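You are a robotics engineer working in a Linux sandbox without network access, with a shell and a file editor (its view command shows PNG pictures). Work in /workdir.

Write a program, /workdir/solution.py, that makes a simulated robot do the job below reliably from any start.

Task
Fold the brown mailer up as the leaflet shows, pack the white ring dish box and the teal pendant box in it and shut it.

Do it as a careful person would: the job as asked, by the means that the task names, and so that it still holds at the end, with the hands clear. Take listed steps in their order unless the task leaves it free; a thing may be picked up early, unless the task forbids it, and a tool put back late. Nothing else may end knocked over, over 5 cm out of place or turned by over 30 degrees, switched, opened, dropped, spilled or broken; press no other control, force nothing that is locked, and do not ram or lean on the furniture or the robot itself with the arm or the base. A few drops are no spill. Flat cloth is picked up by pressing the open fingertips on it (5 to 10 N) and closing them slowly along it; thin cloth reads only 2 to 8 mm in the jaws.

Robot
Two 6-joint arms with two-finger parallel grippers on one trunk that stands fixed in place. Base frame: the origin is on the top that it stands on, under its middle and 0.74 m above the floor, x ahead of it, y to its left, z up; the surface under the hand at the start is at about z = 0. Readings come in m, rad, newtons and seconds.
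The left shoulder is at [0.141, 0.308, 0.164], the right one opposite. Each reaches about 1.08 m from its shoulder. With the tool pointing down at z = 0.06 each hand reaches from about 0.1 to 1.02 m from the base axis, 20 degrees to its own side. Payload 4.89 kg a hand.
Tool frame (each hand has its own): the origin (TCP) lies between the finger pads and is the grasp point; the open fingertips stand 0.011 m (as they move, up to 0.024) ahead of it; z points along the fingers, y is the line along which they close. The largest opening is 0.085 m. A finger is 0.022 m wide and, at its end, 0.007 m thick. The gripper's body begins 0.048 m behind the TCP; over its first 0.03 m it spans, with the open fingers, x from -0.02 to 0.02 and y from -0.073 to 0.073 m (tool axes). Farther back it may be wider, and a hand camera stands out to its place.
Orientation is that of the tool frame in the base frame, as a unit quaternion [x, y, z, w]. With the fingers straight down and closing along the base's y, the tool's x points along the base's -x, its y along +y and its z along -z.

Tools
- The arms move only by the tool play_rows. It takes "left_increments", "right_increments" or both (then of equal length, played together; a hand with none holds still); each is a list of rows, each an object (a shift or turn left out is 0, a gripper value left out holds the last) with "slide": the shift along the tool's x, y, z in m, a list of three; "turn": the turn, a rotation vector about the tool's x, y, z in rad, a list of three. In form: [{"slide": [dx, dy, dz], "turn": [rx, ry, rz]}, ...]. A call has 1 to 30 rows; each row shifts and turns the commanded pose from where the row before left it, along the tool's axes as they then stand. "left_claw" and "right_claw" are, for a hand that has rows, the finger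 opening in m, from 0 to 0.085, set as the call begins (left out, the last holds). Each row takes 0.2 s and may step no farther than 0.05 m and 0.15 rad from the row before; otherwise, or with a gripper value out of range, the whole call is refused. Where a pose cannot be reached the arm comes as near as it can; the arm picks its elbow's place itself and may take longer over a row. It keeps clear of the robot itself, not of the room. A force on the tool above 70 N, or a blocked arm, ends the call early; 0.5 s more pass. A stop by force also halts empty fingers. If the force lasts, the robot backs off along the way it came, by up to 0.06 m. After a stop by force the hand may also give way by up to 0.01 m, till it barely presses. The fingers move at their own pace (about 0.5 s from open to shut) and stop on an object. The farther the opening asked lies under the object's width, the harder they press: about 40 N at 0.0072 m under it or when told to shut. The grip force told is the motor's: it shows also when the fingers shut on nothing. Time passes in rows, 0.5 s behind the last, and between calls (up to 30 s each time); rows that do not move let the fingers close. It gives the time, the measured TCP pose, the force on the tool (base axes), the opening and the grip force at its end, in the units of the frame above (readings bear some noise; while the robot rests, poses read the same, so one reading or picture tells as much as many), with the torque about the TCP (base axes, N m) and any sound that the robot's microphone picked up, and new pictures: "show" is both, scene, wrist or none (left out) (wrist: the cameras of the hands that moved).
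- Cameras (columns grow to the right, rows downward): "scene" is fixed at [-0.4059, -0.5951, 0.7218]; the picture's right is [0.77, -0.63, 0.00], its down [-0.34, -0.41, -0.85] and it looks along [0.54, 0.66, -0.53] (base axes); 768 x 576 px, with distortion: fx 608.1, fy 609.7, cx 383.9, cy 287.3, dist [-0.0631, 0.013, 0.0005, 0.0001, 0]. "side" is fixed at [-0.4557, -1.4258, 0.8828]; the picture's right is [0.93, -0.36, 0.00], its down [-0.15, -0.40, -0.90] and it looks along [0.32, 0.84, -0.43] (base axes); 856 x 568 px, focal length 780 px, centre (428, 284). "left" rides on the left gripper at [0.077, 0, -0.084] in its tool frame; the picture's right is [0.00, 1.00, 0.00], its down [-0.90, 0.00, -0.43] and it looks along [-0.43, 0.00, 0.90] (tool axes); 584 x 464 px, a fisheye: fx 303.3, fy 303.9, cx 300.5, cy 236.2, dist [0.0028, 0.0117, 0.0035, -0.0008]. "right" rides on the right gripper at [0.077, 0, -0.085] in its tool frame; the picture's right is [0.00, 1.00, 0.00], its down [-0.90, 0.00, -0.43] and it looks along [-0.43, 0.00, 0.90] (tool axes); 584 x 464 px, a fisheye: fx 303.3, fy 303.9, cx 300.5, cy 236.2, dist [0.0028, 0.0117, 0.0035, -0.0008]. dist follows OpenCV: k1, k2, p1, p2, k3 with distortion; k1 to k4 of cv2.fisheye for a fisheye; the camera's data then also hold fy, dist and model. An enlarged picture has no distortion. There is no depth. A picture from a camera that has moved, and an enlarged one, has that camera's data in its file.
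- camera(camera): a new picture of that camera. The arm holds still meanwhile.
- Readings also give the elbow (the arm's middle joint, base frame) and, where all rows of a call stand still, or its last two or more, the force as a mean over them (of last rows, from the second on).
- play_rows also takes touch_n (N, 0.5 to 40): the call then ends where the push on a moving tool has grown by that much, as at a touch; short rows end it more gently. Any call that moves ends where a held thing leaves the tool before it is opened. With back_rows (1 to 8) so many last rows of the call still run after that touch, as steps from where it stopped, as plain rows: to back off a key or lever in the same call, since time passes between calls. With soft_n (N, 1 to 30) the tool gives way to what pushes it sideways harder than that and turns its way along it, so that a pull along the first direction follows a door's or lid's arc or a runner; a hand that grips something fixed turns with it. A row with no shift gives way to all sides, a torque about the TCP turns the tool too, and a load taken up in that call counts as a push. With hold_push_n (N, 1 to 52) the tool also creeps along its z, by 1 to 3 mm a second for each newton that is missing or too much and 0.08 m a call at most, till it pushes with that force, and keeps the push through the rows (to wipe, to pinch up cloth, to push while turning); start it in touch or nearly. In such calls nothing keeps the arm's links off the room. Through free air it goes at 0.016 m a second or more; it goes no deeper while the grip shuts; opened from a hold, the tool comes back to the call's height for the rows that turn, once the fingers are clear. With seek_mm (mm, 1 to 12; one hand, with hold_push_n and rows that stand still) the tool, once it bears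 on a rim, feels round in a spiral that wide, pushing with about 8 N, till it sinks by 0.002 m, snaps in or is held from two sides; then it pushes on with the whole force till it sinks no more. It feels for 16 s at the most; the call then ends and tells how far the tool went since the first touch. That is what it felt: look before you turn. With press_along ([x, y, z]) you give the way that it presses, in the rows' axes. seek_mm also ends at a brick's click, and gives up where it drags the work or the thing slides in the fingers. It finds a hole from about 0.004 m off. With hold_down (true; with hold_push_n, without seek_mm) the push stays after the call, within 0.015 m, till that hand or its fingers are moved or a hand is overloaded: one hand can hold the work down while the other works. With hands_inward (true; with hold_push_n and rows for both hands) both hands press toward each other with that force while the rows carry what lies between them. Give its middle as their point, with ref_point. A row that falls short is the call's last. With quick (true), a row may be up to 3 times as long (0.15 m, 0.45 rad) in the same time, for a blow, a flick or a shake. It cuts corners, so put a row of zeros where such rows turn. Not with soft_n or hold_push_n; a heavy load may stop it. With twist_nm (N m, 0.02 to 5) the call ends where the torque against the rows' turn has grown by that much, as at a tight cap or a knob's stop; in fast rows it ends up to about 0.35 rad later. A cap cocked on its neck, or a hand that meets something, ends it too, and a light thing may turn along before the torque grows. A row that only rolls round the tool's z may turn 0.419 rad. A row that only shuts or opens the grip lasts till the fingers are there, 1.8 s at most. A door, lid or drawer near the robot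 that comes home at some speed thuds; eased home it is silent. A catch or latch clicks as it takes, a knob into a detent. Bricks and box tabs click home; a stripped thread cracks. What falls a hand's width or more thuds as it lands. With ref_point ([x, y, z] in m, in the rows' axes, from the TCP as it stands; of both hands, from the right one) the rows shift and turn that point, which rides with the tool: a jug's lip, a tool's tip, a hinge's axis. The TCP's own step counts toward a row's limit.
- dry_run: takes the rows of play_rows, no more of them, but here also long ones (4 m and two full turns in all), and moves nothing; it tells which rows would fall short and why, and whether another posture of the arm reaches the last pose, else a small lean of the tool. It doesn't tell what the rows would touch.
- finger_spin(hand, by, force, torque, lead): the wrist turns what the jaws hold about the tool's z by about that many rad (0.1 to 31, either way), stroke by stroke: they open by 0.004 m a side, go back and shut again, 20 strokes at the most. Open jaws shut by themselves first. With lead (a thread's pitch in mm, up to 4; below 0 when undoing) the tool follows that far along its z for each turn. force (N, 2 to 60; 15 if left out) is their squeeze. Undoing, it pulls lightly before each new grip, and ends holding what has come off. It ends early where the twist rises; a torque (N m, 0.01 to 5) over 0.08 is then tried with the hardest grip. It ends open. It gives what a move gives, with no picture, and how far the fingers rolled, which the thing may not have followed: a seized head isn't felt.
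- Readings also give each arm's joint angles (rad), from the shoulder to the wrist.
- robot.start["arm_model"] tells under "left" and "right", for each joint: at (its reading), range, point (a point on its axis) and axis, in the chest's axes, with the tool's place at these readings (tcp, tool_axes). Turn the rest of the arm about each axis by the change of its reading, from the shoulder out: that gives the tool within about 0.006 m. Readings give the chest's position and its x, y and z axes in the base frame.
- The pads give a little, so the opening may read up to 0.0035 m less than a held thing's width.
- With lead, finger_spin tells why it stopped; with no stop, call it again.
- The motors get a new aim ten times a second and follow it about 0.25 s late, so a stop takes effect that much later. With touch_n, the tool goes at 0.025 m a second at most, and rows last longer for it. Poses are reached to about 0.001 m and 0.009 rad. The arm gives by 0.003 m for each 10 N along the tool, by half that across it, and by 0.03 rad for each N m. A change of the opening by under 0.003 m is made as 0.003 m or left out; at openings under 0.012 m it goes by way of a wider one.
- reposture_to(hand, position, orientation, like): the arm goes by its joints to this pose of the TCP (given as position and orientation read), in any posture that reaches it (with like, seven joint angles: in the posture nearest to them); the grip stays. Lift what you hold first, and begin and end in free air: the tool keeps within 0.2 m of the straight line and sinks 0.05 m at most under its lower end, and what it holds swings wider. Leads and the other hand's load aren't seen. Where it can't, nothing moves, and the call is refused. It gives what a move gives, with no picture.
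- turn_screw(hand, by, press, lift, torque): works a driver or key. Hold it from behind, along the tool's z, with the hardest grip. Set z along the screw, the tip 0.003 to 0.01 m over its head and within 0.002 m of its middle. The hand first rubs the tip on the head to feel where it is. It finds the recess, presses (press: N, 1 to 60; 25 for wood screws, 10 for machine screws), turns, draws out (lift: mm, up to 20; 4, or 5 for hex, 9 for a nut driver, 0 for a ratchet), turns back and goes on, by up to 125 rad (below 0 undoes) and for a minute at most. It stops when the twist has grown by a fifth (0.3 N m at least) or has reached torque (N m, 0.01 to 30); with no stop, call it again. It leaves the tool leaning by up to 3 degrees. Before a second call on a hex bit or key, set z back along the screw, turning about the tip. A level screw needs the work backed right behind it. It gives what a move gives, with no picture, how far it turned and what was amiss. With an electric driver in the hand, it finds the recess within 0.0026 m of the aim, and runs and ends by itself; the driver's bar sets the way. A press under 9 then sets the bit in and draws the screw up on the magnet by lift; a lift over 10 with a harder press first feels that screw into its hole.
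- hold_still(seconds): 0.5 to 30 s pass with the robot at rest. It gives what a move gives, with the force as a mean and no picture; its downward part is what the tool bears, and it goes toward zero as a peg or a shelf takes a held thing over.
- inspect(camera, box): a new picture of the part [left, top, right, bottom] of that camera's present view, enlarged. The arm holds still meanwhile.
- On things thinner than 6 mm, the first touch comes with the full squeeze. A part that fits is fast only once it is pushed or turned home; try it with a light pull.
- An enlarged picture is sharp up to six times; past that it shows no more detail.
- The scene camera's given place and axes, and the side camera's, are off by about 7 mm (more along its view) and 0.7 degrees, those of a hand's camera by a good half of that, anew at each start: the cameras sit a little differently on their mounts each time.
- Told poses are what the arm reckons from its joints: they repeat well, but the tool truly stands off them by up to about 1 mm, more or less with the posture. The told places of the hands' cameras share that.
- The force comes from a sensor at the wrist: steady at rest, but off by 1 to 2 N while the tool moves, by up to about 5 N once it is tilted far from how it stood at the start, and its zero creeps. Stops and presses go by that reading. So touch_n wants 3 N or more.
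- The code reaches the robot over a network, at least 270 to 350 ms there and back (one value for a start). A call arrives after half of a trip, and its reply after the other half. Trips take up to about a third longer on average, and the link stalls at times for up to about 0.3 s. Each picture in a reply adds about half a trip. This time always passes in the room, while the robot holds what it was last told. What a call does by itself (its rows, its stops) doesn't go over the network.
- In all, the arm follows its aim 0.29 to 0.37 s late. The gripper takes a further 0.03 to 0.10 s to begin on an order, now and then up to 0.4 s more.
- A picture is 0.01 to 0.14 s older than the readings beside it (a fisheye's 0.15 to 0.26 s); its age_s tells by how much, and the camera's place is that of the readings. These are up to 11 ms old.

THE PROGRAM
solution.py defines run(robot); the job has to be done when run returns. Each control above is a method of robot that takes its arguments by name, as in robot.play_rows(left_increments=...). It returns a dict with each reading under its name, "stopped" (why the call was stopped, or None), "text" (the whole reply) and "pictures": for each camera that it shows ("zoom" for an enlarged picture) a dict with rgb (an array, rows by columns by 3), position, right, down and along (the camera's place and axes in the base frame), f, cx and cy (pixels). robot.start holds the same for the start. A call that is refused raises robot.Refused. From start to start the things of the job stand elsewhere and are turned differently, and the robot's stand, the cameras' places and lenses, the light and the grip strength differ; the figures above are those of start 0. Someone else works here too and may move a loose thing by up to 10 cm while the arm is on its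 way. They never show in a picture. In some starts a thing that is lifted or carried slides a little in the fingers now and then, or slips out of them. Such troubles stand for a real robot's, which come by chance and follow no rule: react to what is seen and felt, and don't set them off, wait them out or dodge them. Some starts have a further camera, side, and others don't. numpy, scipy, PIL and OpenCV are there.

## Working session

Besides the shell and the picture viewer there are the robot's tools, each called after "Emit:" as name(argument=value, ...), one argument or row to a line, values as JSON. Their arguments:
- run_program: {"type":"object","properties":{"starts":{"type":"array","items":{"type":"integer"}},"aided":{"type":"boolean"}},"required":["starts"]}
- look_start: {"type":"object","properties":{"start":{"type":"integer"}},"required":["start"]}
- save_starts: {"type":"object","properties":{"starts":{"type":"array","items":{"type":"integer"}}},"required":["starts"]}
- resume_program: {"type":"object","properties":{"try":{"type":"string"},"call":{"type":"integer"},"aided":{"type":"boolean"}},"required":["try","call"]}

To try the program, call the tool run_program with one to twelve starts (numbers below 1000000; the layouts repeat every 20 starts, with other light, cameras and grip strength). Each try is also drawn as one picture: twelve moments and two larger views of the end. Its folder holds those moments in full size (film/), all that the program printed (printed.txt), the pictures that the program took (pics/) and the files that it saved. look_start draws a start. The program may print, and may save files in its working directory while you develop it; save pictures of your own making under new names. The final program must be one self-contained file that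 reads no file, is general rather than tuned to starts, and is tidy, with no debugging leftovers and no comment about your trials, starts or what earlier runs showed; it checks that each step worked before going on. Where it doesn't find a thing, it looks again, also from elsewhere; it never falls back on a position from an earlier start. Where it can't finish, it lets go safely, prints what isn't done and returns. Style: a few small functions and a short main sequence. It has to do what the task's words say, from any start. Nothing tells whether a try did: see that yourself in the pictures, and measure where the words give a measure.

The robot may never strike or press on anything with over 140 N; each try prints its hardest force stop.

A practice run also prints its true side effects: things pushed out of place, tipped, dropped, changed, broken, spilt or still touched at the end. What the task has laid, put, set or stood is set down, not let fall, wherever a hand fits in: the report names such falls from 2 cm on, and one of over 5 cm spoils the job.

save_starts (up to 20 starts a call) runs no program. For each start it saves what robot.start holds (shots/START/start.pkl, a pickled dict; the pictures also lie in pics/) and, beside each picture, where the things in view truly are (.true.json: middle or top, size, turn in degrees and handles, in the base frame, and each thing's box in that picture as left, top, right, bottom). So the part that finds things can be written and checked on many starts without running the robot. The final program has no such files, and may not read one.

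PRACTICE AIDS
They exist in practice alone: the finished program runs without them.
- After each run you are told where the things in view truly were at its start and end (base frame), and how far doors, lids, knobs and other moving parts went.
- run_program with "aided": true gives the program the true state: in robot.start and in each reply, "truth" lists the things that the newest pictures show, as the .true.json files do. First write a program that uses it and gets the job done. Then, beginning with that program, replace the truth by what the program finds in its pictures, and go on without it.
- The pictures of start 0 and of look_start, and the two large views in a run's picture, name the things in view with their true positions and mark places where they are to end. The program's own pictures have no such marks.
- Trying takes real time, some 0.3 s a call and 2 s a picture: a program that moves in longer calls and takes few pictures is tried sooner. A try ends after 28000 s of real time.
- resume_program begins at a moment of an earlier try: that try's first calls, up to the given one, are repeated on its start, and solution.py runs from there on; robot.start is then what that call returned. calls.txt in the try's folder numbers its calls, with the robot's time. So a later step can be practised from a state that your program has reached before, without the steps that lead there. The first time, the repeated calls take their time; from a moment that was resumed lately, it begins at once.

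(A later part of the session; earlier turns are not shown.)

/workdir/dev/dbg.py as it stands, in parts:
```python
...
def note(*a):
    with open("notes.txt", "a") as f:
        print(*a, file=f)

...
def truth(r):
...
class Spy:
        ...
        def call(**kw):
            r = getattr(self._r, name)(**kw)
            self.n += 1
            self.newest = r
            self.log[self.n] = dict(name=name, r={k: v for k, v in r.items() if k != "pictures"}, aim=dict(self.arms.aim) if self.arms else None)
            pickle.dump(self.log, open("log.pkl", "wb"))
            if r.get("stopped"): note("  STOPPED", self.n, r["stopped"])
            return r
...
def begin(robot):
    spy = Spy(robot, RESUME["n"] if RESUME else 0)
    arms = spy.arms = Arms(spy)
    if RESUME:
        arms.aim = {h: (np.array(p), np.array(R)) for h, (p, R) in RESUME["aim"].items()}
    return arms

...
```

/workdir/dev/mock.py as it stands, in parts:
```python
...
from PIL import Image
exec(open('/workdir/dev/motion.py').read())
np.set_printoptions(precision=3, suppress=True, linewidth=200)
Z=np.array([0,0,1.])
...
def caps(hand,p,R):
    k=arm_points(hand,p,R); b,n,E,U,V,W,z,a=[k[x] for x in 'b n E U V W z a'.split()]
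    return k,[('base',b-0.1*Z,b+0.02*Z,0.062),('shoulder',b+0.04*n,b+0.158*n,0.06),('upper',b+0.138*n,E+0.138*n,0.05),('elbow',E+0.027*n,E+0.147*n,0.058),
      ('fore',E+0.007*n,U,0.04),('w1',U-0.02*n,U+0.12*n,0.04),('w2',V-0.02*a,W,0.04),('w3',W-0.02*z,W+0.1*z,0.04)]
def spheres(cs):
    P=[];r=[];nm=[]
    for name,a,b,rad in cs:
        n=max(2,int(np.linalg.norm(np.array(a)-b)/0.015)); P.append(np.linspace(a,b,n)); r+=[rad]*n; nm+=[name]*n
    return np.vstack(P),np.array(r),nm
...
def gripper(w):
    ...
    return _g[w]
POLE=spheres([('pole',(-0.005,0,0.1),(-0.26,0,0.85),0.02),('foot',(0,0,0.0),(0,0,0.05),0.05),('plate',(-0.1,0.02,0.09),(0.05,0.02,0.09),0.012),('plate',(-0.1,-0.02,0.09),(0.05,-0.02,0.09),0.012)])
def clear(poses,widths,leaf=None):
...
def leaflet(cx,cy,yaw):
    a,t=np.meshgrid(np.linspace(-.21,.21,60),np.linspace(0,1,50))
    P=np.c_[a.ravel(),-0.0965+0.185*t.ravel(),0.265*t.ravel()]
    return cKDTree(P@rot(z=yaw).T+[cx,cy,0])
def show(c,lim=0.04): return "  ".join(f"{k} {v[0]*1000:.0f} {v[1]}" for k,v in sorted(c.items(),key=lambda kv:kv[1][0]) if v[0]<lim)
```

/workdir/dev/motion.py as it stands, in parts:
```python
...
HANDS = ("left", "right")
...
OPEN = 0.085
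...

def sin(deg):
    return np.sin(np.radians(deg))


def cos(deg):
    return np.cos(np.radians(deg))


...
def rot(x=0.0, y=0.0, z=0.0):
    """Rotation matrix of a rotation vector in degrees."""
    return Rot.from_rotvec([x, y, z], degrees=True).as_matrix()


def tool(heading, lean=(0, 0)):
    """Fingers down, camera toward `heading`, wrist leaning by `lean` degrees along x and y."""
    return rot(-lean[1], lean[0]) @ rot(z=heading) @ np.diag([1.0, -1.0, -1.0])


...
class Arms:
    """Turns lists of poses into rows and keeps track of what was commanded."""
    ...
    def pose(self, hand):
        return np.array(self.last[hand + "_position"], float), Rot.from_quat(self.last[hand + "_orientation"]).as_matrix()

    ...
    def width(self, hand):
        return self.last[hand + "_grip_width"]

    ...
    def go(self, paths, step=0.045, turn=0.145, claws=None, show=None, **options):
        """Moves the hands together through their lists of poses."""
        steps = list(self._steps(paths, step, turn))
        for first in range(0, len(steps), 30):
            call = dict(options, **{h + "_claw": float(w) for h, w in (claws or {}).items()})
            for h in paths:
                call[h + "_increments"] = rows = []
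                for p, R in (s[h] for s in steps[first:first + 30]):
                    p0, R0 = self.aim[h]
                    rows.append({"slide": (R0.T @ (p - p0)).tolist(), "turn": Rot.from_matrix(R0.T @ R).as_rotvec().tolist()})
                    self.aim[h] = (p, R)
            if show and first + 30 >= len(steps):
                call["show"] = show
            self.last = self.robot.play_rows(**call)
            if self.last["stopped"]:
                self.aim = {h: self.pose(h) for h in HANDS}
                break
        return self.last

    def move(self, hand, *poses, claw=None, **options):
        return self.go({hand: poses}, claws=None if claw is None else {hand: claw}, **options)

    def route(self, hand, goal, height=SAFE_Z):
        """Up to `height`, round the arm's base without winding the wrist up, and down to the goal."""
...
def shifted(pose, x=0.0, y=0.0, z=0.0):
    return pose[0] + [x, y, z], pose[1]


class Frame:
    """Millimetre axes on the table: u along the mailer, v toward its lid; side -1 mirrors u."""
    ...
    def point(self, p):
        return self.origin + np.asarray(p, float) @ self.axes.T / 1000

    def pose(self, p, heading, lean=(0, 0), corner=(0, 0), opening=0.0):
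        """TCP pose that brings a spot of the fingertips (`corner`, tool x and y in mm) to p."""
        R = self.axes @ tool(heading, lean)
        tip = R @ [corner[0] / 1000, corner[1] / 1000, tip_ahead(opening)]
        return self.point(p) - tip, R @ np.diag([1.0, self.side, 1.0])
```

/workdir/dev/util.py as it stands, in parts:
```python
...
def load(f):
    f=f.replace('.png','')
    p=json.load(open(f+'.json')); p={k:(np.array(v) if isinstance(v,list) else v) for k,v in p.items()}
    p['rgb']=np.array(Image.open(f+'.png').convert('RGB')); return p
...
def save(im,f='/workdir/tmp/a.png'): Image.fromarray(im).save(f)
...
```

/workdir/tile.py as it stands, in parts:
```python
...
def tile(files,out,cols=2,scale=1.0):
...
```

```bash
cd /workdir && python3 - <<'EOF'
import re
s=open('dev/mock.py').read()
s=s.replace("(-0.005,0,0.1),(-0.26,0,0.85)","(0,0,0.1),(-0.17,0,0.9)").replace("(0.05,0.02,0.09)","(0.062,0.022,0.09)").replace("(0.05,-0.02,0.09)","(0.062,-0.022,0.09)")
s+='''
class Mock:
    """Plays rows without physics and prints the tightest clearances of each call."""
    class Refused(Exception): pass
    def __init__(self,poses,leaf=None,lim=0.02,verbose=True):
        self.P=dict(poses); self.w={h:OPEN for h in HANDS}; self.leaf=leaf; self.t=0; self.n=0; self.lim=lim; self.verbose=verbose; self.worst={}
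        self.start=self.newest=self.read()
    def read(self):
        r=dict(stopped=None,t=round(self.t,1),text='',pictures={})
        for h,(p,R) in self.P.items():
            r.update({h+'_position':p,h+'_orientation':Rot.from_matrix(R).as_quat(),h+'_contact_force':[0,0,0],h+'_grip_width':self.w[h]})
        return r
    def hold_still(self,seconds): self.t+=seconds+.4; return self.read()
    def camera(self,camera): return self.read()
    def play_rows(self,**k):
        import traceback
        rows={h:k[h+'_increments'] for h in HANDS if h+'_increments' in k}; worst={}
        for h in rows: self.w[h]=k.get(h+'_claw',self.w[h])
        n=len(next(iter(rows.values()))); self.t+=0.2*n+0.95; self.n+=1
        for i in range(n):
            for h in rows:
                p,R=self.P[h]; r=rows[h][i]; self.P[h]=(p+R@r['slide'],R@Rot.from_rotvec(r['turn']).as_matrix())
            for key,v in clear(self.P,self.w,self.leaf).items():
                if key not in worst or v[0]<worst[key][0]: worst[key]=(v[0],f"{v[1]}@{i+1}/{n}")
        where=[f"{f.name}:{f.lineno}" for f in traceback.extract_stack() if f.name not in('<module>','go','move','play_rows')]
        for key,v in worst.items():
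            if key not in self.worst or v[0]<self.worst[key][0]: self.worst[key]=(v[0],v[1]+' '+where[-1])
        if self.verbose and show(worst,self.lim): print(f"  t={self.t:.0f}",'>'.join(where[-2:]),'|',show(worst,self.lim))
        return self.read()
'''
open('dev/mock.py','w').write(s)
s=open('dev/motion.py').read()
s=s.replace('''            if self.last["stopped"]:
                self.aim = {h: self.pose(h) for h in HANDS}
                break
''','''            short = [f"{k}: {v}" for k, v in self.last.items() if "out of reach" in k]
            if self.last["stopped"] or short:
                self.aim = {h: self.pose(h) for h in HANDS}
                raise Failed(self.last["stopped"] or short[0])
''').replace('''def sin(deg):''','''class Failed(Exception):
    """A step did not work."""


def sin(deg):''')
open('dev/motion.py','w').write(s)
EOF
cat > dev/steps.py <<'EOF'


# The blank, in mm: creases lie at these distances from the middle of its base.
CARD = 3.0
BASE_U, BASE_V, WALL, LID, TUCK = 88.3, 52.4, 62.0, 101.8, 55.8
LID_V = BASE_V + WALL
TUCK_V = LID_V + LID


def roles(frame):
    """The hand that holds and the hand that works on the +u side of the frame."""
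    return ("left", "right") if frame.side > 0 else ("right", "left")


def moved(frame, place):
    return Frame(*place, frame.side)


def glide(frame, *places, steps=6):
    """Frames on the way through the given places."""
    stops = [frame.place, *map(np.asarray, places)]
    return [moved(frame, p) for a, b in zip(stops, stops[1:]) for p in np.linspace(a, b, steps + 1)[1:]]


def swing(hinge, out, up, angle, radius):
    """A point on the outer face of a flap that has turned from `out` toward `up`."""
    out, up = np.array(out, float), np.array(up, float)
    return np.array(hinge) + radius * (cos(angle) * out + sin(angle) * up) + CARD / 2 * (sin(angle) * out - cos(angle) * up)


def pad(frame, u, v, heading, lean, depth):
    """Open fingertips pressed `depth` mm into the flat card; `lean` is toward the camera."""
    return frame.pose((u, v, CARD - depth), heading, (lean * cos(heading), lean * sin(heading)), (11 * np.sign(lean), 0), OPEN)


def raise_lid(arms, frame, first, station):
    holder, worker = roles(frame)
    on_lid = lambda f, depth: pad(f, -5, 122, -90, 12, depth)
    on_base = lambda f, depth: pad(f, 10, -40, -90, 20, depth)
    arms.move(holder, *arms.route(holder, on_lid(frame, -8)), claw=OPEN)
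    arms.move(holder, on_lid(frame, 6), step=0.005)
    say(arms, "pressed", frame)
    arms.move(holder, *[on_lid(f, 6) for f in glide(frame, first)], step=0.02, turn=0.1)
    frame = moved(frame, first)
    arms.move(holder, on_lid(frame, 9))

    def edge(angle, radius):
        return frame.pose(swing((30, TUCK_V, 1.2), (0, 1, 0), (0, 0, 1), angle, radius), 0, (0, 4), (0, -42.5), OPEN)

    def pinch(f, angle):
        lean = angle / 8
        along = np.array([0, -sin(lean), cos(lean)])
        return f.pose(np.array([30, BASE_V, 1.5]) + (WALL + LID) * np.array([0, cos(angle), sin(angle)]) + 27 * along, 0, (0, -lean))

    arms.move(worker, *arms.route(worker, shifted(edge(0, TUCK + 7), z=0.012)), claw=OPEN, show="wrist")
    say(arms, "beside edge", frame)
    arms.move(worker, edge(0, TUCK + 7), edge(0, TUCK - 6), step=0.004)
    say(arms, "edge", frame)
    arms.move(worker, *[edge(a, TUCK - 6) for a in range(4, 53, 4)])
    say(arms, "arc", frame)
    arms.move(worker, pinch(frame, 0), pinch(frame, 0), pinch(frame, 0), claw=0)
    say(arms, "pinched", frame); note(arms.width(worker))
    arms.move(holder, on_lid(frame, -15), on_base(frame, -8))
    arms.move(holder, on_base(frame, 7), step=0.005)
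    say(arms, "on base", frame)
    way = glide(frame, (0.15, first[1] * 0.85, -90), steps=11)
    arms.go({worker: [pinch(f, a) for f, a in zip(way, range(10, 111, 10))], holder: [on_base(f, 7) for f in way]}, step=0.02, show="wrist")
    say(arms, "raised", frame)
    way = glide(way[-1], (station[0], first[1] * 0.5, -90), station, steps=1)
    arms.go({worker: [pinch(f, 110) for f in way], holder: [on_base(f, 7) for f in way]}, step=0.02, show="wrist")
    frame = way[-1]
    say(arms, "station", frame)
    arms.move(worker, *[pinch(frame, a) for a in (100, 90, 80, 70, 62)], step=0.03)
    arms.move(worker, pinch(frame, 62), pinch(frame, 62), shifted(pinch(frame, 62), z=0.06), claw=0.04, show="wrist")
    say(arms, "released", frame)
    return frame
EOF
cat > dev/m1.py <<'EOF'
import sys; sys.path.insert(0,'/workdir/dev')
from mock import *
exec(open('/workdir/dev/steps.py').read())
say=note=lambda *a,**k:None
LAY=pickle.load(open('/workdir/dev/layouts.pkl','rb'))
def setup(s,**k):
    L=LAY[s]; m=L['brown mailer']; lf=L.get('mailer leaflet')
    rb=Mock({'left':(np.array([0.33,0.25,0.36]),tool(150)),'right':(np.array([0.33,-0.25,0.36]),tool(-150))},leaflet(*lf['centre'][:2],lf['yaw']) if lf else None,**k)
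    return Arms(rb),Frame(*m['centre'][:2],m['yaw'],1 if m['centre'][1]>0 else -1)
if __name__=='__main__':
    for s,first in ((0,(-0.04,0.19,-95)),(19,(0.09,0.19,-100)),(12,(0.01,0.19,-95)),(13,(0.21,-0.1,0))):
        print(s); arms,fr=setup(s)
        raise_lid(arms,fr,first,(0.21,-0.06*fr.side,-90))
EOF
python3 dev/m1.py
```

```text
0
  t=4 raise_lid:40 | l elbow -28 @14/14  l self -25 w2/upper@14/14  l reach -16 @13/14
  t=5 raise_lid:41 | l elbow -41 @3/3  l self -39 w2/upper@3/3  l reach -16 @1/3
  t=7 raise_lid:43 | l elbow -36 @1/6  l self -34 w2/upper@1/6  l reach -10 @1/6
  t=9 raise_lid:45 | l self -6 w2/upper@1/1  l elbow -6 @1/1
  t=13 raise_lid:55 | l self -6 w2/upper@1/19  l elbow -6 @1/19  arms 3 back/follower@18/19
  t=16 raise_lid:57 | l self -6 w2/upper@1/7  l elbow -6 @1/7  arms 2 back/coupler@6/7
  t=19 raise_lid:59 | l self -6 w2/upper@1/13  l elbow -6 @1/13  arms 0 back/link@12/13
  t=21 raise_lid:61 | l self -6 w2/upper@1/3  l elbow -6 @1/3  arms 2 back/coupler@1/3
  t=23 raise_lid:63 | arms 6 back/coupler@1/5  l self 10 w2/upper@1/5  l elbow 10 @1/5
  t=28 raise_lid:67 | arms -10 w3/coupler@16/16
  t=32 raise_lid:70 | arms -10 w3/coupler@13/13  l pole -10 camera/plate@9/13
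19
  t=13 raise_lid:55 | arms 3 back/follower@16/17
  t=15 raise_lid:57 | arms 2 back/coupler@6/7
  t=18 raise_lid:59 | arms 0 back/link@12/13
  t=20 raise_lid:61 | arms 2 back/coupler@1/3
  t=22 raise_lid:63 | l self -7 w2/upper@4/5  l elbow -6 @4/5  arms 6 back/coupler@1/5  l reach 18 @4/5
  t=24 raise_lid:64 | l self -8 w2/upper@3/3  l elbow -7 @3/3
  t=29 raise_lid:67 | arms -10 w3/coupler@22/22  l self -7 w2/upper@1/22  l elbow -6 @1/22
  t=32 raise_lid:70 | arms -10 w3/coupler@13/13  l pole -10 camera/plate@9/13
12
  t=4 raise_lid:40 | l elbow -34 @16/16  l reach -30 @14/16  l self -28 w2/upper@16/16
  t=6 raise_lid:41 | l elbow -48 @3/3  l self -43 w2/upper@3/3  l reach -30 @1/3
  t=9 raise_lid:43 | l elbow -47 @1/12  l self -42 w2/upper@1/12  l reach -26 @1/12
  t=10 raise_lid:45 | l self -7 w2/upper@1/1  l elbow -6 @1/1
  t=15 raise_lid:55 | l self -7 w2/upper@1/18  l elbow -6 @1/18  arms 3 back/follower@17/18
  t=17 raise_lid:57 | l self -7 w2/upper@1/7  l elbow -6 @1/7  arms 2 back/coupler@6/7
  t=21 raise_lid:59 | l self -7 w2/upper@1/13  l elbow -6 @1/13  arms 0 back/link@12/13
  t=22 raise_lid:61 | l self -7 w2/upper@1/3  l elbow -6 @1/3  arms 2 back/coupler@1/3
  t=24 raise_lid:63 | l self 5 w2/upper@2/5  arms 6 back/coupler@1/5  l elbow 6 @2/5
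  t=30 raise_lid:67 | arms -10 w3/coupler@16/16
  t=33 raise_lid:70 | arms -10 w3/coupler@13/13  l pole -10 camera/plate@9/13
13
  t=6 raise_lid:40 | r reach 8 @17/24  r elbow 8 @24/24  r self 11 w2/upper@24/24
  t=7 raise_lid:41 | r elbow -3 @3/3  r self -1 w2/upper@3/3  r reach 8 @1/3
  t=12 raise_lid:43 | r elbow 6 @1/17  r self 7 w2/upper@1/17
  t=17 raise_lid:55 | arms 8 follower/back@13/14
  t=19 raise_lid:57 | arms 2 coupler/back@7/7
  t=22 raise_lid:59 | arms 0 follower/body@11/13
  t=24 raise_lid:61 | arms 2 coupler/back@1/3
  t=26 raise_lid:63 | arms 3 driver/back@1/5  r self 11 w2/upper@5/5  r elbow 13 @5/5
  t=28 raise_lid:64 | r self 4 w2/upper@3/3  r elbow 5 @3/3
  t=33 raise_lid:67 | r elbow -13 @5/22  r self -13 w2/shoulder@5/22  arms -10 coupler/w2@22/22  r pole -5 coupler/plate@19/22
  t=36 raise_lid:70 | arms -10 coupler/w2@1/10  r pole -9 camera/plate@7/10
```

```bash
cd /workdir && python3 - <<'EOF'
s=open('dev/steps.py').read()
i=s.index('def raise_lid')
s=s[:i]+'''def drag(arms, frame, hand, spot, *places):
    arms.move(hand, *arms.route(hand, pad(frame, *spot, -8)), claw=OPEN)
    arms.move(hand, pad(frame, *spot, 6), step=0.005)
    say(arms, "pressed", frame)
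    way = glide(frame, *places)
    arms.move(hand, *[pad(f, *spot, 6) for f in way], step=0.02, turn=0.1)
    arms.move(hand, pad(way[-1], *spot, -15))
    say(arms, "dragged", frame); note("  want", way[-1].place)
    return way[-1]


def raise_lid(arms, frame, station):
    holder, worker = roles(frame)
    on_lid = lambda depth: pad(frame, 30, 120, -90, 14, depth)
    on_base = lambda f, depth, lean=25: pad(f, 30, -40, -90, lean, depth)
    arms.move(holder, on_lid(-8))
    arms.move(holder, on_lid(9), step=0.005)
    say(arms, "pressed", frame)

    def edge(angle, radius):
        return frame.pose(swing((-20, TUCK_V, 1.2), (0, 1, 0), (0, 0, 1), angle, radius), 0, (0, 4), (0, -42.5), OPEN)

    def pinch(angle):
        lean = angle / 10
        along = np.array([0, -sin(lean), cos(lean)])
        return frame.pose(np.array([-20, BASE_V, 1.5]) + (WALL + LID) * np.array([0, cos(angle), sin(angle)]) + 27 * along, 0, (0, -lean))

    arms.move(worker, *arms.route(worker, shifted(edge(0, TUCK + 7), z=0.012)), claw=OPEN, show="wrist")
    say(arms, "beside edge", frame)
    arms.move(worker, edge(0, TUCK + 7), edge(0, TUCK - 6), step=0.004)
    say(arms, "edge", frame)
    arms.move(worker, *[edge(a, TUCK - 6) for a in range(4, 53, 4)])
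    say(arms, "arc", frame)
    arms.move(worker, pinch(0), pinch(0), pinch(0), claw=0)
    say(arms, "pinched", frame); note(arms.width(worker))
    arms.move(holder, on_lid(-15), on_base(frame, -8))
    arms.move(holder, on_base(frame, 7), step=0.005)
    say(arms, "on base", frame)
    arms.move(worker, *[pinch(a) for a in range(10, 111, 10)], show="wrist")
    say(arms, "raised", frame)
    arms.move(worker, *[pinch(a) for a in (100, 90, 80, 70, 62)])
    arms.move(worker, pinch(62), pinch(62), shifted(pinch(62), z=0.12), claw=0.04, show="wrist")
    say(arms, "released", frame)
    arms.move(worker, *arms.route(worker, (np.array([0.3, -0.25 * frame.side, 0.33]), tool(-90 * frame.side))), show="wrist")
    way = glide(frame, (0.16, frame.place[1] * 0.9, -90), (station[0], frame.place[1] * 0.5, -90), station, steps=3)
    arms.move(holder, *[on_base(f, 6, max(1, 20 - 8 * i)) for i, f in enumerate(way)], step=0.02, show="wrist")
    frame = way[-1]
    say(arms, "station", frame)
    return frame
'''
open('dev/steps.py','w').write(s)
s=open('dev/m1.py').read()
s=s.replace("raise_lid(arms,fr,first,","fr=drag(arms,fr,roles(fr)[0],(55,150,-90,0),first); raise_lid(arms,fr,").replace("(0.21,-0.1,0)","(0.23,-0.03,0)")
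open('dev/m1.py','w').write(s)
EOF
python3 dev/m1.py
```

```text
0
  t=16 raise_lid:63 | arms 19 back/coupler@18/19
  t=19 raise_lid:65 | arms 16 body/coupler@7/7
  t=22 raise_lid:67 | arms 1 body/follower@13/13
  t=24 raise_lid:69 | arms 15 body/coupler@1/3
  t=26 raise_lid:71 | arms 14 body/coupler@1/5
  t=31 raise_lid:74 | arms -40 w1/follower@10/11
  t=33 raise_lid:76 | arms -40 w1/follower@1/5
  t=34 raise_lid:77 | arms -16 w1/coupler@1/5
  t=45 raise_lid:81 | l pole 7 camera/plate@20/27
19
  t=16 raise_lid:63 | arms 19 back/coupler@18/19
  t=19 raise_lid:65 | arms 16 body/coupler@7/7
  t=22 raise_lid:67 | arms 1 body/follower@13/13
  t=24 raise_lid:69 | arms 15 body/coupler@1/3
  t=26 raise_lid:71 | l self 13 w2/upper@4/5  arms 14 body/coupler@1/5  l elbow 15 @4/5
  t=27 raise_lid:72 | l self 14 w2/upper@3/3  l elbow 16 @3/3
  t=30 raise_lid:74 | arms 5 fore/back@11/11  l self 14 w2/upper@1/11  l elbow 16 @1/11
  t=32 raise_lid:76 | l self 14 w2/upper@1/5  arms 15 fore/back@1/5  l elbow 16 @1/5
  t=34 raise_lid:77 | l self 14 w2/upper@1/5  l elbow 16 @1/5
  t=38 raise_lid:79 | l self 14 w2/upper@1/13  l elbow 16 @1/13
  t=43 raise_lid:81 | l pole 7 camera/plate@14/21  l self 15 w2/upper@1/21  l elbow 17 @1/21
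12
  t=4 drag:37 | l self 19 w2/upper@16/16
  t=6 drag:38 | l self 10 w2/upper@3/3  l elbow 10 @3/3
  t=9 drag:41 | l self 15 w2/upper@1/12  l elbow 16 @1/12
  t=18 raise_lid:63 | arms 19 back/coupler@18/19
  t=20 raise_lid:65 | arms 16 body/coupler@7/7
  t=24 raise_lid:67 | arms 1 body/follower@13/13
  t=26 raise_lid:69 | arms 15 body/coupler@1/3
  t=27 raise_lid:71 | arms 14 body/coupler@1/5
  t=32 raise_lid:74 | arms -32 fore/back@10/11
  t=34 raise_lid:76 | arms -32 fore/back@1/5
  t=36 raise_lid:77 | arms 1 w1/coupler@1/5
  t=46 raise_lid:81 | l pole 7 camera/plate@17/24
13
  t=6 drag:37 | r reach -14 @16/23  r elbow -11 @23/23  r self -6 w2/upper@23/23
  t=7 drag:38 | r elbow -24 @3/3  r self -19 w2/upper@3/3  r reach -14 @1/3
  t=13 drag:41 | r pole -20 follower/foot@15/24  r elbow -13 @1/24  r self -10 w2/upper@1/24  r reach 1 @1/24
  t=23 raise_lid:65 | arms 16 coupler/body@7/7
  t=26 raise_lid:67 | arms 2 follower/body@13/13
  t=28 raise_lid:69 | arms 16 coupler/body@1/3
  t=30 raise_lid:71 | arms 15 coupler/body@1/5
  t=47 raise_lid:81 | r pole -10 camera/plate@10/21
```

```bash
cd /workdir && cat > dev/card.py <<'EOF'


# The blank in mm. Each panel: its parent, the way from its crease outward, the crease's distance, its outline.
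CARD = 3.0
BASE_U, BASE_V, WALL, LID, TUCK = 88.3, 52.4, 62.0, 101.8, 55.8
LID_V, TUCK_V = BASE_V + WALL, BASE_V + WALL + LID
TOP_U, INNER_U, EDGE_U, EAR_U, WING_U = 150.4, 157.2, 216.4, 85.0, 77.0


def blank_panels():
    def whole(half):
        return half + [(-u, v) for u, v in half[::-1]]

    corner = [(46.3 + 25 * cos(a), 247 + 25 * sin(a)) for a in range(0, 91, 18)]
    notch = [(11 * cos(a), -114.2 + 11 * sin(a)) for a in (0, 36, 72)]
    panels = {
        "base": (None, None, 0, whole([(BASE_U, -BASE_V), (BASE_U, BASE_V)])),
        "front": ("base", (0, -1), BASE_V, whole([(85, -BASE_V), (85, -114.2)] + notch)),
        "back": ("base", (0, 1), BASE_V, whole([(85, BASE_V), (85, LID_V)])),
        "lid": ("back", (0, 1), LID_V, whole([(77, LID_V), (77, TUCK_V)])),
        "tuck": ("lid", (0, 1), TUCK_V, whole([(71.3, TUCK_V)] + corner)),
    }
    ear = [(85, 55.5), (85, 112), (108, 110.7), (133, 96.5), (133, 59), (129.5, 55.5)]
    wing = [(77, 117.5), (85, 118.5), (94, 122), (103, 128), (112, 137), (120, 146.5), (129, 160.5), (129, 191), (77, 209.5)]
    inner = [(INNER_U, 50), (EDGE_U, 48), (EDGE_U, 38), (219.3, 37), (219.3, 19), (EDGE_U, 18)]
    for s, m in ((1, "+"), (-1, "-")):
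        for name, parent, crease, outline in (
            ("front ear", "front", EAR_U, [(u, -v) for u, v in ear]),
            ("back ear", "back", EAR_U, ear),
            ("wing", "lid", WING_U, wing),
            ("outer", "base", BASE_U, [(BASE_U, 54), (TOP_U, 54), (TOP_U, -54), (BASE_U, -54)]),
            ("top", "outer" + m, TOP_U, [(TOP_U, 50.3), (INNER_U, 50.3), (INNER_U, -50.3), (TOP_U, -50.3)]),
            ("inner", "top" + m, INNER_U, inner + [(u, -v) for u, v in inner[::-1]]),
        ):
            panels[name + m] = (parent, (s, 0), crease, [(s * u, v) for u, v in outline])
    return panels


PANELS = blank_panels()


def fold(angles):
    """For each panel, the rotation and shift that carry its flat points to where these crease angles put them."""
    placed = {"base": (np.eye(3), np.zeros(3))}
    for name, (parent, out, crease, _) in PANELS.items():
        if parent:
            turn = rot(*np.array([out[1], -out[0]]) * angles.get(name, 0.0))
            pivot = np.array([out[0] * crease, out[1] * crease, CARD / 2])
            R, t = placed[parent]
            placed[name] = (R @ turn, t + R @ (pivot - turn @ pivot))
    return placed
EOF
python3 - <<'EOF'
s=open('/workdir/dev/steps.py').read()
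i=s.index('def roles')
open('/workdir/dev/steps.py','w').write("\n\n"+s[i:])
s=open('/workdir/dev/mock.py').read()
s=s.replace("np.set_printoptions","exec(open('/workdir/dev/card.py').read())\nnp.set_printoptions",1)
s+='''
_pp={}
for n,(par,out,cr,ol) in PANELS.items():
    ol=np.array(ol,'f'); g=np.array([(u,v) for u in np.arange(ol[:,0].min(),ol[:,0].max(),3.) for v in np.arange(ol[:,1].min(),ol[:,1].max(),3.) if cv2.pointPolygonTest(ol,(float(u),float(v)),False)>0])
    e=np.vstack([np.linspace(a,b,max(2,int(np.linalg.norm(a-b)/2))) for a,b in zip(ol,np.roll(ol,1,0))])
    g=np.vstack([g,e]); _pp[n]=np.c_[g,np.full(len(g),1.5)]
def card_pts(fr,ang):
    return {n:fr.point(_pp[n]@R.T+t) for n,(R,t) in fold(ang).items()}
def card_clear(fr,ang,hand,pose,w,lim=8,skip=()):
    g,nm=gripper(w); P=pose[0]+g@pose[1].T; T=cKDTree(P); S=spheres(caps(hand,*pose)[1]); out={}
    for n,Q in card_pts(fr,ang).items():
        if n in skip: continue
        d,i=T.query(Q); j=d.argmin(); best=(d[j]*1000-1.5,nm[i[j]],Q[j])
        D=cdist(Q[::7],S[0])-S[1]; a,b=np.unravel_index(D.argmin(),D.shape)
        if D[a,b]*1000-1.5<best[0] and Q[7*a][2]>0.004: best=(D[a,b]*1000-1.5,S[2][b],Q[7*a])
        if best[0]<lim: out[n]=(round(best[0],1),str(best[1]),np.round((best[2]-fr.origin)@fr.axes*1000).astype(int).tolist())
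    return out
def draw(fr,ang,hands,f='/workdir/tmp/a.png',views=((0,0),(90,0),(0,90),(35,30)),sc=1.1,size=(620,520),ret=False):
    ims=[]
    P=[];C=[]
    for k,(n,Q) in enumerate(card_pts(fr,ang).items()): P.append(Q); C.append(np.tile([170+40*(k%3),130+25*(k%4),70+30*(k%2)],(len(Q),1)))
    for h,(pose,w) in hands.items():
        g=pose[0]+gripper(w)[0]@pose[1].T; P.append(g); C.append(np.tile([90,160,255] if h=='left' else [90,255,120],(len(g),1)))
    P=(np.vstack(P)-fr.origin)@fr.axes*1000; C=np.vstack(C)
    for az,el in views:
        r=np.array([cos(az),sin(az),0]); fw=np.array([-sin(az)*cos(el),cos(az)*cos(el),-sin(el)]); up=np.cross(r,fw)
        d=P@fw; o=np.argsort(-d); im=np.zeros((size[1],size[0],3),'uint8')
        x=(size[0]/2+sc*P@r).astype(int); y=(size[1]*(0.92-0.42*sin(el))-sc*P@up).astype(int); sh=np.clip(0.8-d/500,0.35,1.1)
        for i in o: cv2.circle(im,(int(x[i]),int(y[i])),2,np.clip(C[i]*sh[i],0,255).tolist(),-1)
        ims.append(im)
    if ret: return ims
    Image.fromarray(np.vstack([np.hstack(ims[i:i+2]) for i in range(0,len(ims),2)])).save(f)
'''
open('/workdir/dev/mock.py','w').write(s)
EOF
cat > dev/m2.py <<'EOF'
from m1 import *
import itertools
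def pinch(f,u,angle,k,hd):
    lean=angle*k; along=np.array([0,-sin(lean),cos(lean)])
    return f.pose(np.array([u,BASE_V,1.5])+(WALL+LID)*np.array([0,cos(angle),sin(angle)])+27*along,hd,(0,-lean))
res=[]
for x,y,yaw,hu,hl,wu in itertools.product((0.12,0.16,0.2),(0.15,0.18),(-80,-95,-110),(0,30),(15,25),(20,50)):
    f=Frame(x,y,yaw); H=pad(f,hu,-40,-90,hl,0); a=105; W=pinch(f,wu,a,0.07,0)
    c=clear({'left':H,'right':W},{'left':OPEN,'right':0}); c.pop('r q7'); c.pop('l q7')
    cc=card_clear(f,dict(back=a),'left',H,OPEN,60,skip=[n for n in PANELS if not n.startswith(('lid','tuck','wing'))])
    m=min([v[0]*1000 for v in c.values()]+[v[0] for v in cc.values()])
    res.append((round(m),x,y,yaw,hu,hl,wu,show(c,0.03),{k:v[:2] for k,v in cc.items() if v[0]<30}))
for r in sorted(res,key=lambda r:-r[0])[:14]: print(r)
EOF
cd dev && time python3 m2.py
```

```text
(38, 0.2, 0.15, -80, 0, 25, 50, '', {})
(37, 0.2, 0.15, -80, 0, 25, 20, '', {})
(37, 0.2, 0.15, -95, 30, 25, 20, '', {})
(37, 0.2, 0.15, -95, 30, 25, 50, '', {})
(26, 0.12, 0.15, -95, 0, 25, 20, 'l self 26 w2/upper  l elbow 28 ', {})
(26, 0.12, 0.15, -95, 0, 25, 50, 'l self 26 w2/upper  l elbow 28 ', {})
(25, 0.16, 0.15, -95, 30, 25, 20, 'l pole 25 coupler/plate', {'tuck': (np.float64(28.9), 'w1')})
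(25, 0.16, 0.15, -95, 30, 25, 50, 'l pole 25 coupler/plate', {'tuck': (np.float64(28.9), 'w1')})
(24, 0.16, 0.18, -80, 0, 25, 20, 'l self 24 w2/upper  l elbow 26 ', {'tuck': (np.float64(26.6), 'w1')})
(24, 0.16, 0.18, -80, 0, 25, 50, 'l self 24 w2/upper  l elbow 26 ', {'tuck': (np.float64(26.6), 'w1')})
(22, 0.16, 0.15, -80, 0, 25, 20, '', {'tuck': (np.float64(21.7), 'w1')})
(22, 0.16, 0.15, -80, 0, 25, 50, '', {'tuck': (np.float64(21.7), 'w1')})
(20, 0.2, 0.18, -80, 0, 25, 20, 'l self 20 w2/upper  l elbow 22 ', {})
(20, 0.2, 0.18, -80, 0, 25, 50, 'l self 20 w2/upper  l elbow 22 ', {})
real	0m7.177s
user	0m6.569s
sys	0m0.737s
```

```bash
cd /workdir && python3 - <<'EOF'
s=open('dev/steps.py').read()
s=s.replace("pad(frame, 30, 120, -90, 14, depth)","pad(frame, 20, 115, -90, 22, depth)").replace("pad(f, 30, -40, -90, lean, depth)","pad(f, 20, -40, -90, lean, depth)")
s=s.replace("swing((-20,","swing((20,").replace("def pinch(angle):","def pinch(angle, f=frame):").replace("lean = angle / 10","lean = angle / 14").replace("frame.pose(np.array([-20,","f.pose(np.array([20,")
i=s.index("    arms.move(worker, *[pinch(a) for a in range(10")
s=s[:i]+'''    way = glide(frame, mid, steps=11)
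    arms.go({worker: [pinch(a, f) for f, a in zip(way, (12, 24, 36, 47, 58, 68, 77, 86, 94, 102, 110))], holder: [on_base(f, 7) for f in way]}, step=0.025, show="wrist")
    frame = way[-1]
    say(arms, "raised", frame)
    arms.move(worker, *[pinch(a, frame) for a in (100, 90, 80, 70)])
    arms.move(worker, pinch(66, frame), pinch(66, frame), shifted(pinch(66, frame), z=0.12), claw=0.04, show="wrist")
    say(arms, "released", frame)
    arms.move(worker, *arms.route(worker, (np.array([0.38, -0.25 * frame.side, 0.33]), tool(-90 * frame.side))), show="wrist")
    way = glide(frame, (0.225, mid[1] * 0.5, -90), (0.225, 0, -90), station, steps=3)
    arms.move(holder, *[on_base(f, 6, max(1, 17 - 8 * i)) for i, f in enumerate(way)], step=0.02, show="wrist")
    frame = way[-1]
    say(arms, "station", frame)
    return frame
'''
s=s.replace("def raise_lid(arms, frame, station)","def raise_lid(arms, frame, mid, station)")
open('dev/steps.py','w').write(s)
s=open('dev/m1.py').read()
i=s.index("    for s,first")
s=s[:i]+'''    for s,first,mid in ((0,(-0.04,0.19,-90),(0.19,0.15,-90)),(19,(0.09,0.17,-90),(0.19,0.15,-90)),(12,(0.01,0.17,-90),(0.19,0.15,-90)),(13,(0.23,-0.05,0),(0.24,-0.02,0))):
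        print(s); arms,fr=setup(s)
        fr=drag(arms,fr,roles(fr)[0],(55,150,-90,0) if s!=13 else (-40,0,-90,0),first); raise_lid(arms,fr,mid,(0.21,-0.06*fr.side,-90))
'''
open('dev/m1.py','w').write(s)
EOF
python3 dev/m1.py
```

```text
0
  t=12 raise_lid:45 | l self 15 w2/upper@4/4  l elbow 17 @4/4
  t=17 raise_lid:56 | l self 15 w2/upper@1/19  l elbow 17 @1/19
  t=19 raise_lid:58 | l self 15 w2/upper@1/7  l elbow 17 @1/7
  t=23 raise_lid:60 | arms 1 back/coupler@12/13  l self 15 w2/upper@1/13  l elbow 17 @1/13
  t=24 raise_lid:62 | l self 15 w2/upper@1/3  arms 17 back/coupler@1/3  l elbow 17 @1/3
  t=43 raise_lid:76 | l pole 18 camera/plate@14/18
19
  t=22 raise_lid:60 | arms 1 back/coupler@12/13
  t=24 raise_lid:62 | arms 17 back/coupler@1/3
  t=43 raise_lid:76 | l pole 18 camera/plate@14/18
12
  t=4 drag:30 | l self 19 w2/upper@16/16
  t=6 drag:31 | l self 10 w2/upper@3/3  l elbow 10 @3/3
  t=9 drag:34 | l self 15 w2/upper@1/12  l elbow 16 @1/12
  t=24 raise_lid:60 | arms 1 back/coupler@12/13
  t=26 raise_lid:62 | arms 17 back/coupler@1/3
  t=45 raise_lid:76 | l pole 18 camera/plate@14/18
13
  t=7 drag:31 | r self 17 w2/upper@3/3  r elbow 18 @3/3
  t=25 raise_lid:60 | arms 1 coupler/back@13/13
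  t=47 raise_lid:76 | r pole 16 camera/plate@10/21
```

```bash
cd /workdir && python3 - <<'EOF'
s=open('dev/steps.py').read()
s=s.replace("0, (0, 4), (0, -42.5), OPEN)","0, (0, 7), (0, -25), 0.05)").replace('z=0.012)), claw=OPEN, show','z=0.012)), claw=0.05, show')
open('dev/steps.py','w').write(s)
EOF
cat > dev/e6.py <<'EOF'

def run(robot):
    arms = begin(robot)
    M = truth(robot.start)["M"]
    s = 1 if M[1] > 0 else -1
    fr = Frame(M[0], M[1], M[3], s)
    flipped = sin(M[3]) > 0
    arms.go({h: arms.route(h, (np.array([0.33, 0.25 * k, 0.38]), tool(150 * k)), 0.38) for h, k in zip(HANDS, (1, -1))}, show="wrist")
    say(arms, "look")
    if flipped:
        spot, first, mid = (-40, 0, -90, 0), (0.23, -0.05, 0), (0.24, -0.02, 0)
    else:
        spot, first, mid = (55, 150, -90, 0), (M[0] - 0.04, 0.18 * s, -90), (0.19, 0.15 * s, -90)
    fr = drag(arms, fr, roles(fr)[0], spot, first)
    raise_lid(arms, fr, mid, (0.21, -0.06 * s, -90))
EOF
./mk motion card cam dbg steps e6; python3 dev/m1.py | grep arms
```

```text
  t=24 raise_lid:62 | l self 15 w2/upper@1/3  arms 17 back/coupler@1/3  l elbow 17 @1/3
  t=24 raise_lid:62 | arms 17 back/coupler@1/3
  t=26 raise_lid:62 | arms 17 back/coupler@1/3
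```

Emit:
run_program(
  starts=[0,3,13],
  aided=true,
)

```text
start 0: the program ran to its end; ended at 50 s after 18 calls; force stops 0; side effects: parcel back is still touched; parcel lid is still touched; ring dish box is still touched; picture: runs/012_start0/film.png
truly, at the start (base frame, m): brown mailer middle [0.001, 0.211, 0.002], turned -82.0 degrees; white ring dish box middle [0.228, -0.122, 0.01], turned 6.0 degrees; brown mailer inside top [0.005, 0.211, 0.003], turned -82.0 degrees; teal pendant box middle [0.301, -0.309, 0.009], turned -127.0 degrees; mailer leaflet middle [0.381, 0.18, 0.133], turned -90.0 degrees; brown mailer right lid wing middle [0.179, 0.135, 0.002], turned to 0.0 degrees (shut 90.0, open 0.0)
truly, at the end (base frame, m): brown mailer middle [0.058, 0.041, 0.002], turned -91.0 degrees; white ring dish box middle [0.231, -0.146, 0.01], turned 25.0 degrees; brown mailer inside top [0.062, 0.041, 0.003], turned -91.0 degrees; teal pendant box middle [0.301, -0.309, 0.009], turned -127.0 degrees; brown mailer right lid wing middle [0.221, -0.062, 0.002], turned to 0.4 degrees (shut 90.0, open 0.0); brown mailer right back ear middle [0.137, -0.069, 0.002], turned to 0.2 degrees (shut 90.0, open 0.0); brown mailer lid middle [0.223, 0.037, 0.002], turned to 0.1 degrees (shut 90.0, open 0.0); brown mailer back wall middle [0.141, 0.039, 0.002], turned to -0.1 degrees (shut 90.0, open 0.0); brown mailer right outer wall middle [0.055, -0.078, 0.002], turned to 0.0 degrees (shut 90.0, open 0.0); brown mailer right wall top middle [0.054, -0.113, 0.002], turned to 0.1 degrees (shut 90.0, open 0.0); brown mailer right inner wall middle [0.053, -0.146, 0.002], turned to 0.0 degrees (shut 90.0, open 0.0); brown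 mailer tuck flap middle [0.301, 0.035, 0.002], turned to -0.0 degrees (shut 90.0, open 0.0); brown mailer right front ear middle [-0.027, -0.065, 0.002], turned to 0.2 degrees (shut 90.0, open 0.0); brown mailer left lid wing middle [0.225, 0.137, 0.002], turned to 0.6 degrees (shut 90.0, open 0.0); brown mailer left back ear middle [0.142, 0.147, 0.002], turned to 0.2 degrees (shut 90.0, open 0.0); brown mailer front wall middle [-0.025, 0.043, 0.002], turned to 0.2 degrees (shut 90.0, open 0.0)
truly, parts that move: brown mailer right lid wing turns from 90 (shut) to 0 (open) degrees: 0 at the start, 0 to 0.4 on the way, 0.4 at the end; brown mailer tuck flap turns from 90 (shut) to 0 (open) degrees: -0 at the start, -0.2 to 0.5 on the way, -0 at the end; brown mailer lid turns from 90 (shut) to 0 (open) degrees: -0 at the start, -0 to 0.1 on the way, 0.1 at the end; brown mailer left lid wing turns from 90 (shut) to 0 (open) degrees: 0 at the start, 0 to 0.6 on the way, 0.6 at the end; brown mailer right back ear turns from 90 (shut) to 0 (open) degrees: 0 at the start, 0 to 0.2 on the way, 0.2 at the end; brown mailer back wall turns from 90 (shut) to 0 (open) degrees: -0 at the start, -0.1 to -0 on the way, -0.1 at the end; brown mailer right outer wall turns from 90 (shut) to 0 (open) degrees: -0 at the start, -0 to -0 on the way, 0 at the end; brown mailer left back ear turns from 90 (shut) to 0 (open) degrees: 0 at the start, 0 to 0.2 on the way, 0.2 at the end

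start 3: the program crashed; ended at 18 s after 7 calls; force stops 0; side effects: none; picture: runs/012_start3/film.png
truly, at the start (base frame, m): brown mailer middle [0.115, 0.229, 0.002], turned -62.0 degrees; white ring dish box middle [0.032, -0.194, 0.01], turned 59.0 degrees; brown mailer inside top [0.119, 0.23, 0.003], turned -62.0 degrees; teal pendant box middle [0.358, -0.012, 0.009], turned -120.0 degrees; mailer leaflet middle [0.495, 0.316, 0.133], turned -93.0 degrees; brown mailer tuck flap middle [0.33, 0.344, 0.002], turned to -0.0 degrees (shut 90.0, open 0.0); brown mailer left lid wing middle [0.214, 0.395, 0.002], turned to 0.0 degrees (shut 90.0, open 0.0); brown mailer lid middle [0.261, 0.307, 0.002], turned to -0.0 degrees (shut 90.0, open 0.0); brown mailer right inner wall middle [0.204, 0.063, 0.002], turned to 0.0 degrees (shut 90.0, open 0.0); brown mailer right back ear middle [0.239, 0.172, 0.002], turned to 0.0 degrees (shut 90.0, open 0.0); brown mailer right wall top middle [0.188, 0.093, 0.002], turned to 0.0 degrees (shut 90.0, open 0.0); brown mailer right lid wing middle [0.308, 0.219, 0.002], turned to 0.0 degrees (shut 90.0, open 0.0); brown mailer right outer wall middle [0.172, 0.123, 0.002], turned to -0.0 degrees (shut 90.0, open 0.0); brown mailer left back ear middle [0.136, 0.363, 0.002], turned to 0.0 degrees (shut 90.0, open 0.0); brown mailer back wall middle [0.189, 0.268, 0.002], turned to -0.0 degrees (shut 90.0, open 0.0); brown mailer right front ear middle [0.094, 0.095, 0.002], turned to -0.0 degrees (shut 90.0, open 0.0)
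truly, at the end (base frame, m): brown mailer middle [0.081, 0.173, 0.002], turned -78.0 degrees; white ring dish box middle [0.032, -0.194, 0.01], turned 59.0 degrees; brown mailer inside top [0.085, 0.173, 0.003], turned -78.0 degrees; teal pendant box middle [0.358, -0.012, 0.009], turned -120.0 degrees; brown mailer back wall middle [0.163, 0.19, 0.002], turned to -0.0 degrees (shut 90.0, open 0.0); brown mailer lid middle [0.243, 0.207, 0.002], turned to 0.0 degrees (shut 90.0, open 0.0); brown mailer right back ear middle [0.184, 0.084, 0.002], turned to 0.3 degrees (shut 90.0, open 0.0); brown mailer right lid wing middle [0.264, 0.11, 0.002], turned to 0.3 degrees (shut 90.0, open 0.0); brown mailer right outer wall middle [0.106, 0.056, 0.002], turned to -0.0 degrees (shut 90.0, open 0.0); brown mailer tuck flap middle [0.319, 0.224, 0.002], turned to 0.6 degrees (shut 90.0, open 0.0); brown mailer left lid wing middle [0.222, 0.305, 0.002], turned to 0.5 degrees (shut 90.0, open 0.0); brown mailer left back ear middle [0.138, 0.295, 0.002], turned to 0.5 degrees (shut 90.0, open 0.0); brown mailer right wall top middle [0.113, 0.022, 0.002], turned to 0.0 degrees (shut 90.0, open 0.0); brown mailer right inner wall middle [0.12, -0.011, 0.002], turned to 0.0 degrees (shut 90.0, open 0.0); brown mailer left outer wall middle [0.056, 0.289, 0.002], turned to 0.0 degrees (shut 90.0, open 0.0); brown mailer front wall middle [0.0, 0.155, 0.002], turned to 0.0 degrees (shut 90.0, open 0.0)
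truly, parts that move: brown mailer tuck flap turns from 90 (shut) to 0 (open) degrees: -0 at the start, -0 to 0.6 on the way, 0.6 at the end; brown mailer left lid wing turns from 90 (shut) to 0 (open) degrees: 0 at the start, 0 to 0.5 on the way, 0.5 at the end; brown mailer lid turns from 90 (shut) to 0 (open) degrees: -0 at the start, -0 to -0 on the way, 0 at the end; brown mailer right inner wall turns from 90 (shut) to 0 (open) degrees: 0 at the start, 0 to 0 on the way, 0 at the end; brown mailer right back ear turns from 90 (shut) to 0 (open) degrees: 0 at the start, 0 to 0.3 on the way, 0.3 at the end; brown mailer right wall top turns from 90 (shut) to 0 (open) degrees: 0 at the start, 0 to 0 on the way, 0 at the end; brown mailer right lid wing turns from 90 (shut) to 0 (open) degrees: 0 at the start, 0 to 0.3 on the way, 0.3 at the end; brown mailer right outer wall turns from 90 (shut) to 0 (open) degrees: -0 at the start, -0 to -0 on the way, -0 at the end
Traceback (most recent call last):
  File "solution.py", line 373, in run
    raise_lid(arms, fr, mid, (0.21, -0.06 * s, -90))
    ~~~~~~~~~^^^^^^^^^^^^^^^^^^^^^^^^^^^^^^^^^^^^^^^
  File "solution.py", line 324, in raise_lid
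    arms.move(holder, on_lid(9), step=0.005)
    ~~~~~~~~~^^^^^^^^^^^^^^^^^^^^^^^^^^^^^^^
  File "solution.py", line 102, in move
    return self.go({hand: poses}, claws=None if claw is None else {hand: claw}, **options)
           ~~~~~~~^^^^^^^^^^^^^^^^^^^^^^^^^^^^^^^^^^^^^^^^^^^^^^^^^^^^^^^^^^^^^^^^^^^^^^^^
  File "solution.py", line 98, in go
    raise Failed(self.last["stopped"] or short[0])
<run_path>.Failed: left hand out of reach, approached as far as the arm can: row 1 (row 1: the arm would meet the robot's body; short by 0.004 m and 0.0 rad)

start 13: the program crashed; ended at 10 s after 2 calls; force stops 0; side effects: none; picture: runs/012_start13/film.png
truly, at the start (base frame, m): brown mailer middle [0.174, -0.248, 0.002], turned 63.0 degrees; white ring dish box middle [0.001, 0.235, 0.01], turned -6.0 degrees; brown mailer inside top [0.171, -0.246, 0.003], turned 63.0 degrees; teal pendant box middle [0.287, 0.221, 0.009], turned 100.0 degrees; brown mailer front wall middle [0.248, -0.286, 0.002], turned to 0.0 degrees (shut 90.0, open 0.0); brown mailer right front ear middle [0.297, -0.189, 0.002], turned to -0.0 degrees (shut 90.0, open 0.0); brown mailer left front ear middle [0.198, -0.381, 0.002], turned to -0.0 degrees (shut 90.0, open 0.0)
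truly, at the end (base frame, m): brown mailer middle [0.174, -0.248, 0.002], turned 63.0 degrees; white ring dish box middle [0.001, 0.235, 0.01], turned -6.0 degrees; brown mailer inside top [0.171, -0.246, 0.003], turned 63.0 degrees; teal pendant box middle [0.287, 0.221, 0.009], turned 100.0 degrees; brown mailer right outer wall middle [0.229, -0.141, 0.002], turned to -0.0 degrees (shut 90.0, open 0.0); brown mailer back wall middle [0.1, -0.21, 0.002], turned to -0.0 degrees (shut 90.0, open 0.0); brown mailer front wall middle [0.248, -0.286, 0.002], turned to 0.0 degrees (shut 90.0, open 0.0); brown mailer right back ear middle [0.151, -0.114, 0.002], turned to 0.0 degrees (shut 90.0, open 0.0); brown mailer right front ear middle [0.297, -0.189, 0.002], turned to -0.0 degrees (shut 90.0, open 0.0); brown mailer right wall top middle [0.244, -0.111, 0.002], turned to 0.0 degrees (shut 90.0, open 0.0); brown mailer right inner wall middle [0.26, -0.081, 0.002], turned to 0.0 degrees (shut 90.0, open 0.0); brown mailer left outer wall middle [0.12, -0.354, 0.002], turned to -0.0 degrees (shut 90.0, open 0.0); brown mailer left back ear middle [0.052, -0.307, 0.002], turned to 0.0 degrees (shut 90.0, open 0.0); brown mailer left front ear middle [0.198, -0.381, 0.002], turned to -0.0 degrees (shut 90.0, open 0.0); brown mailer lid middle [0.027, -0.173, 0.002], turned to -0.0 degrees (shut 90.0, open 0.0); brown mailer right lid wing middle [0.072, -0.084, 0.002], turned to 0.0 degrees (shut 90.0, open 0.0)
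truly, parts that move: brown mailer front wall turns from 90 (shut) to 0 (open) degrees: 0 at the start, 0 to 0 on the way, 0 at the end; brown mailer right front ear turns from 90 (shut) to 0 (open) degrees: -0 at the start, -0 to -0 on the way, -0 at the end; brown mailer left front ear turns from 90 (shut) to 0 (open) degrees: -0 at the start, -0 to -0 on the way, -0 at the end; brown mailer right outer wall turns from 90 (shut) to 0 (open) degrees: -0 at the start, -0 to -0 on the way, -0 at the end; brown mailer right wall top turns from 90 (shut) to 0 (open) degrees: 0 at the start, 0 to 0 on the way, 0 at the end; brown mailer right inner wall turns from 90 (shut) to 0 (open) degrees: 0 at the start, 0 to 0 on the way, 0 at the end; brown mailer right back ear turns from 90 (shut) to 0 (open) degrees: 0 at the start, 0 to 0 on the way, 0 at the end; brown mailer back wall turns from 90 (shut) to 0 (open) degrees: -0 at the start, -0 to -0 on the way, -0 at the end
Traceback (most recent call last):
  File "solution.py", line 372, in run
    fr = drag(arms, fr, roles(fr)[0], spot, first)
  File "solution.py", line 309, in drag
    arms.move(hand, *arms.route(hand, pad(frame, *spot, -8)), claw=OPEN)
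    ~~~~~~~~~^^^^^^^^^^^^^^^^^^^^^^^^^^^^^^^^^^^^^^^^^^^^^^^^^^^^^^^^^^^
  File "solution.py", line 102, in move
    return self.go({hand: poses}, claws=None if claw is None else {hand: claw}, **options)
           ~~~~~~~^^^^^^^^^^^^^^^^^^^^^^^^^^^^^^^^^^^^^^^^^^^^^^^^^^^^^^^^^^^^^^^^^^^^^^^^
  File "solution.py", line 98, in go
    raise Failed(self.last["stopped"] or short[0])
<run_path>.Failed: right hand out of reach, approached as far as the arm can: row 24 (row 24: the arm would meet the robot's body; short by 0.01 m and 0.0 rad)
```

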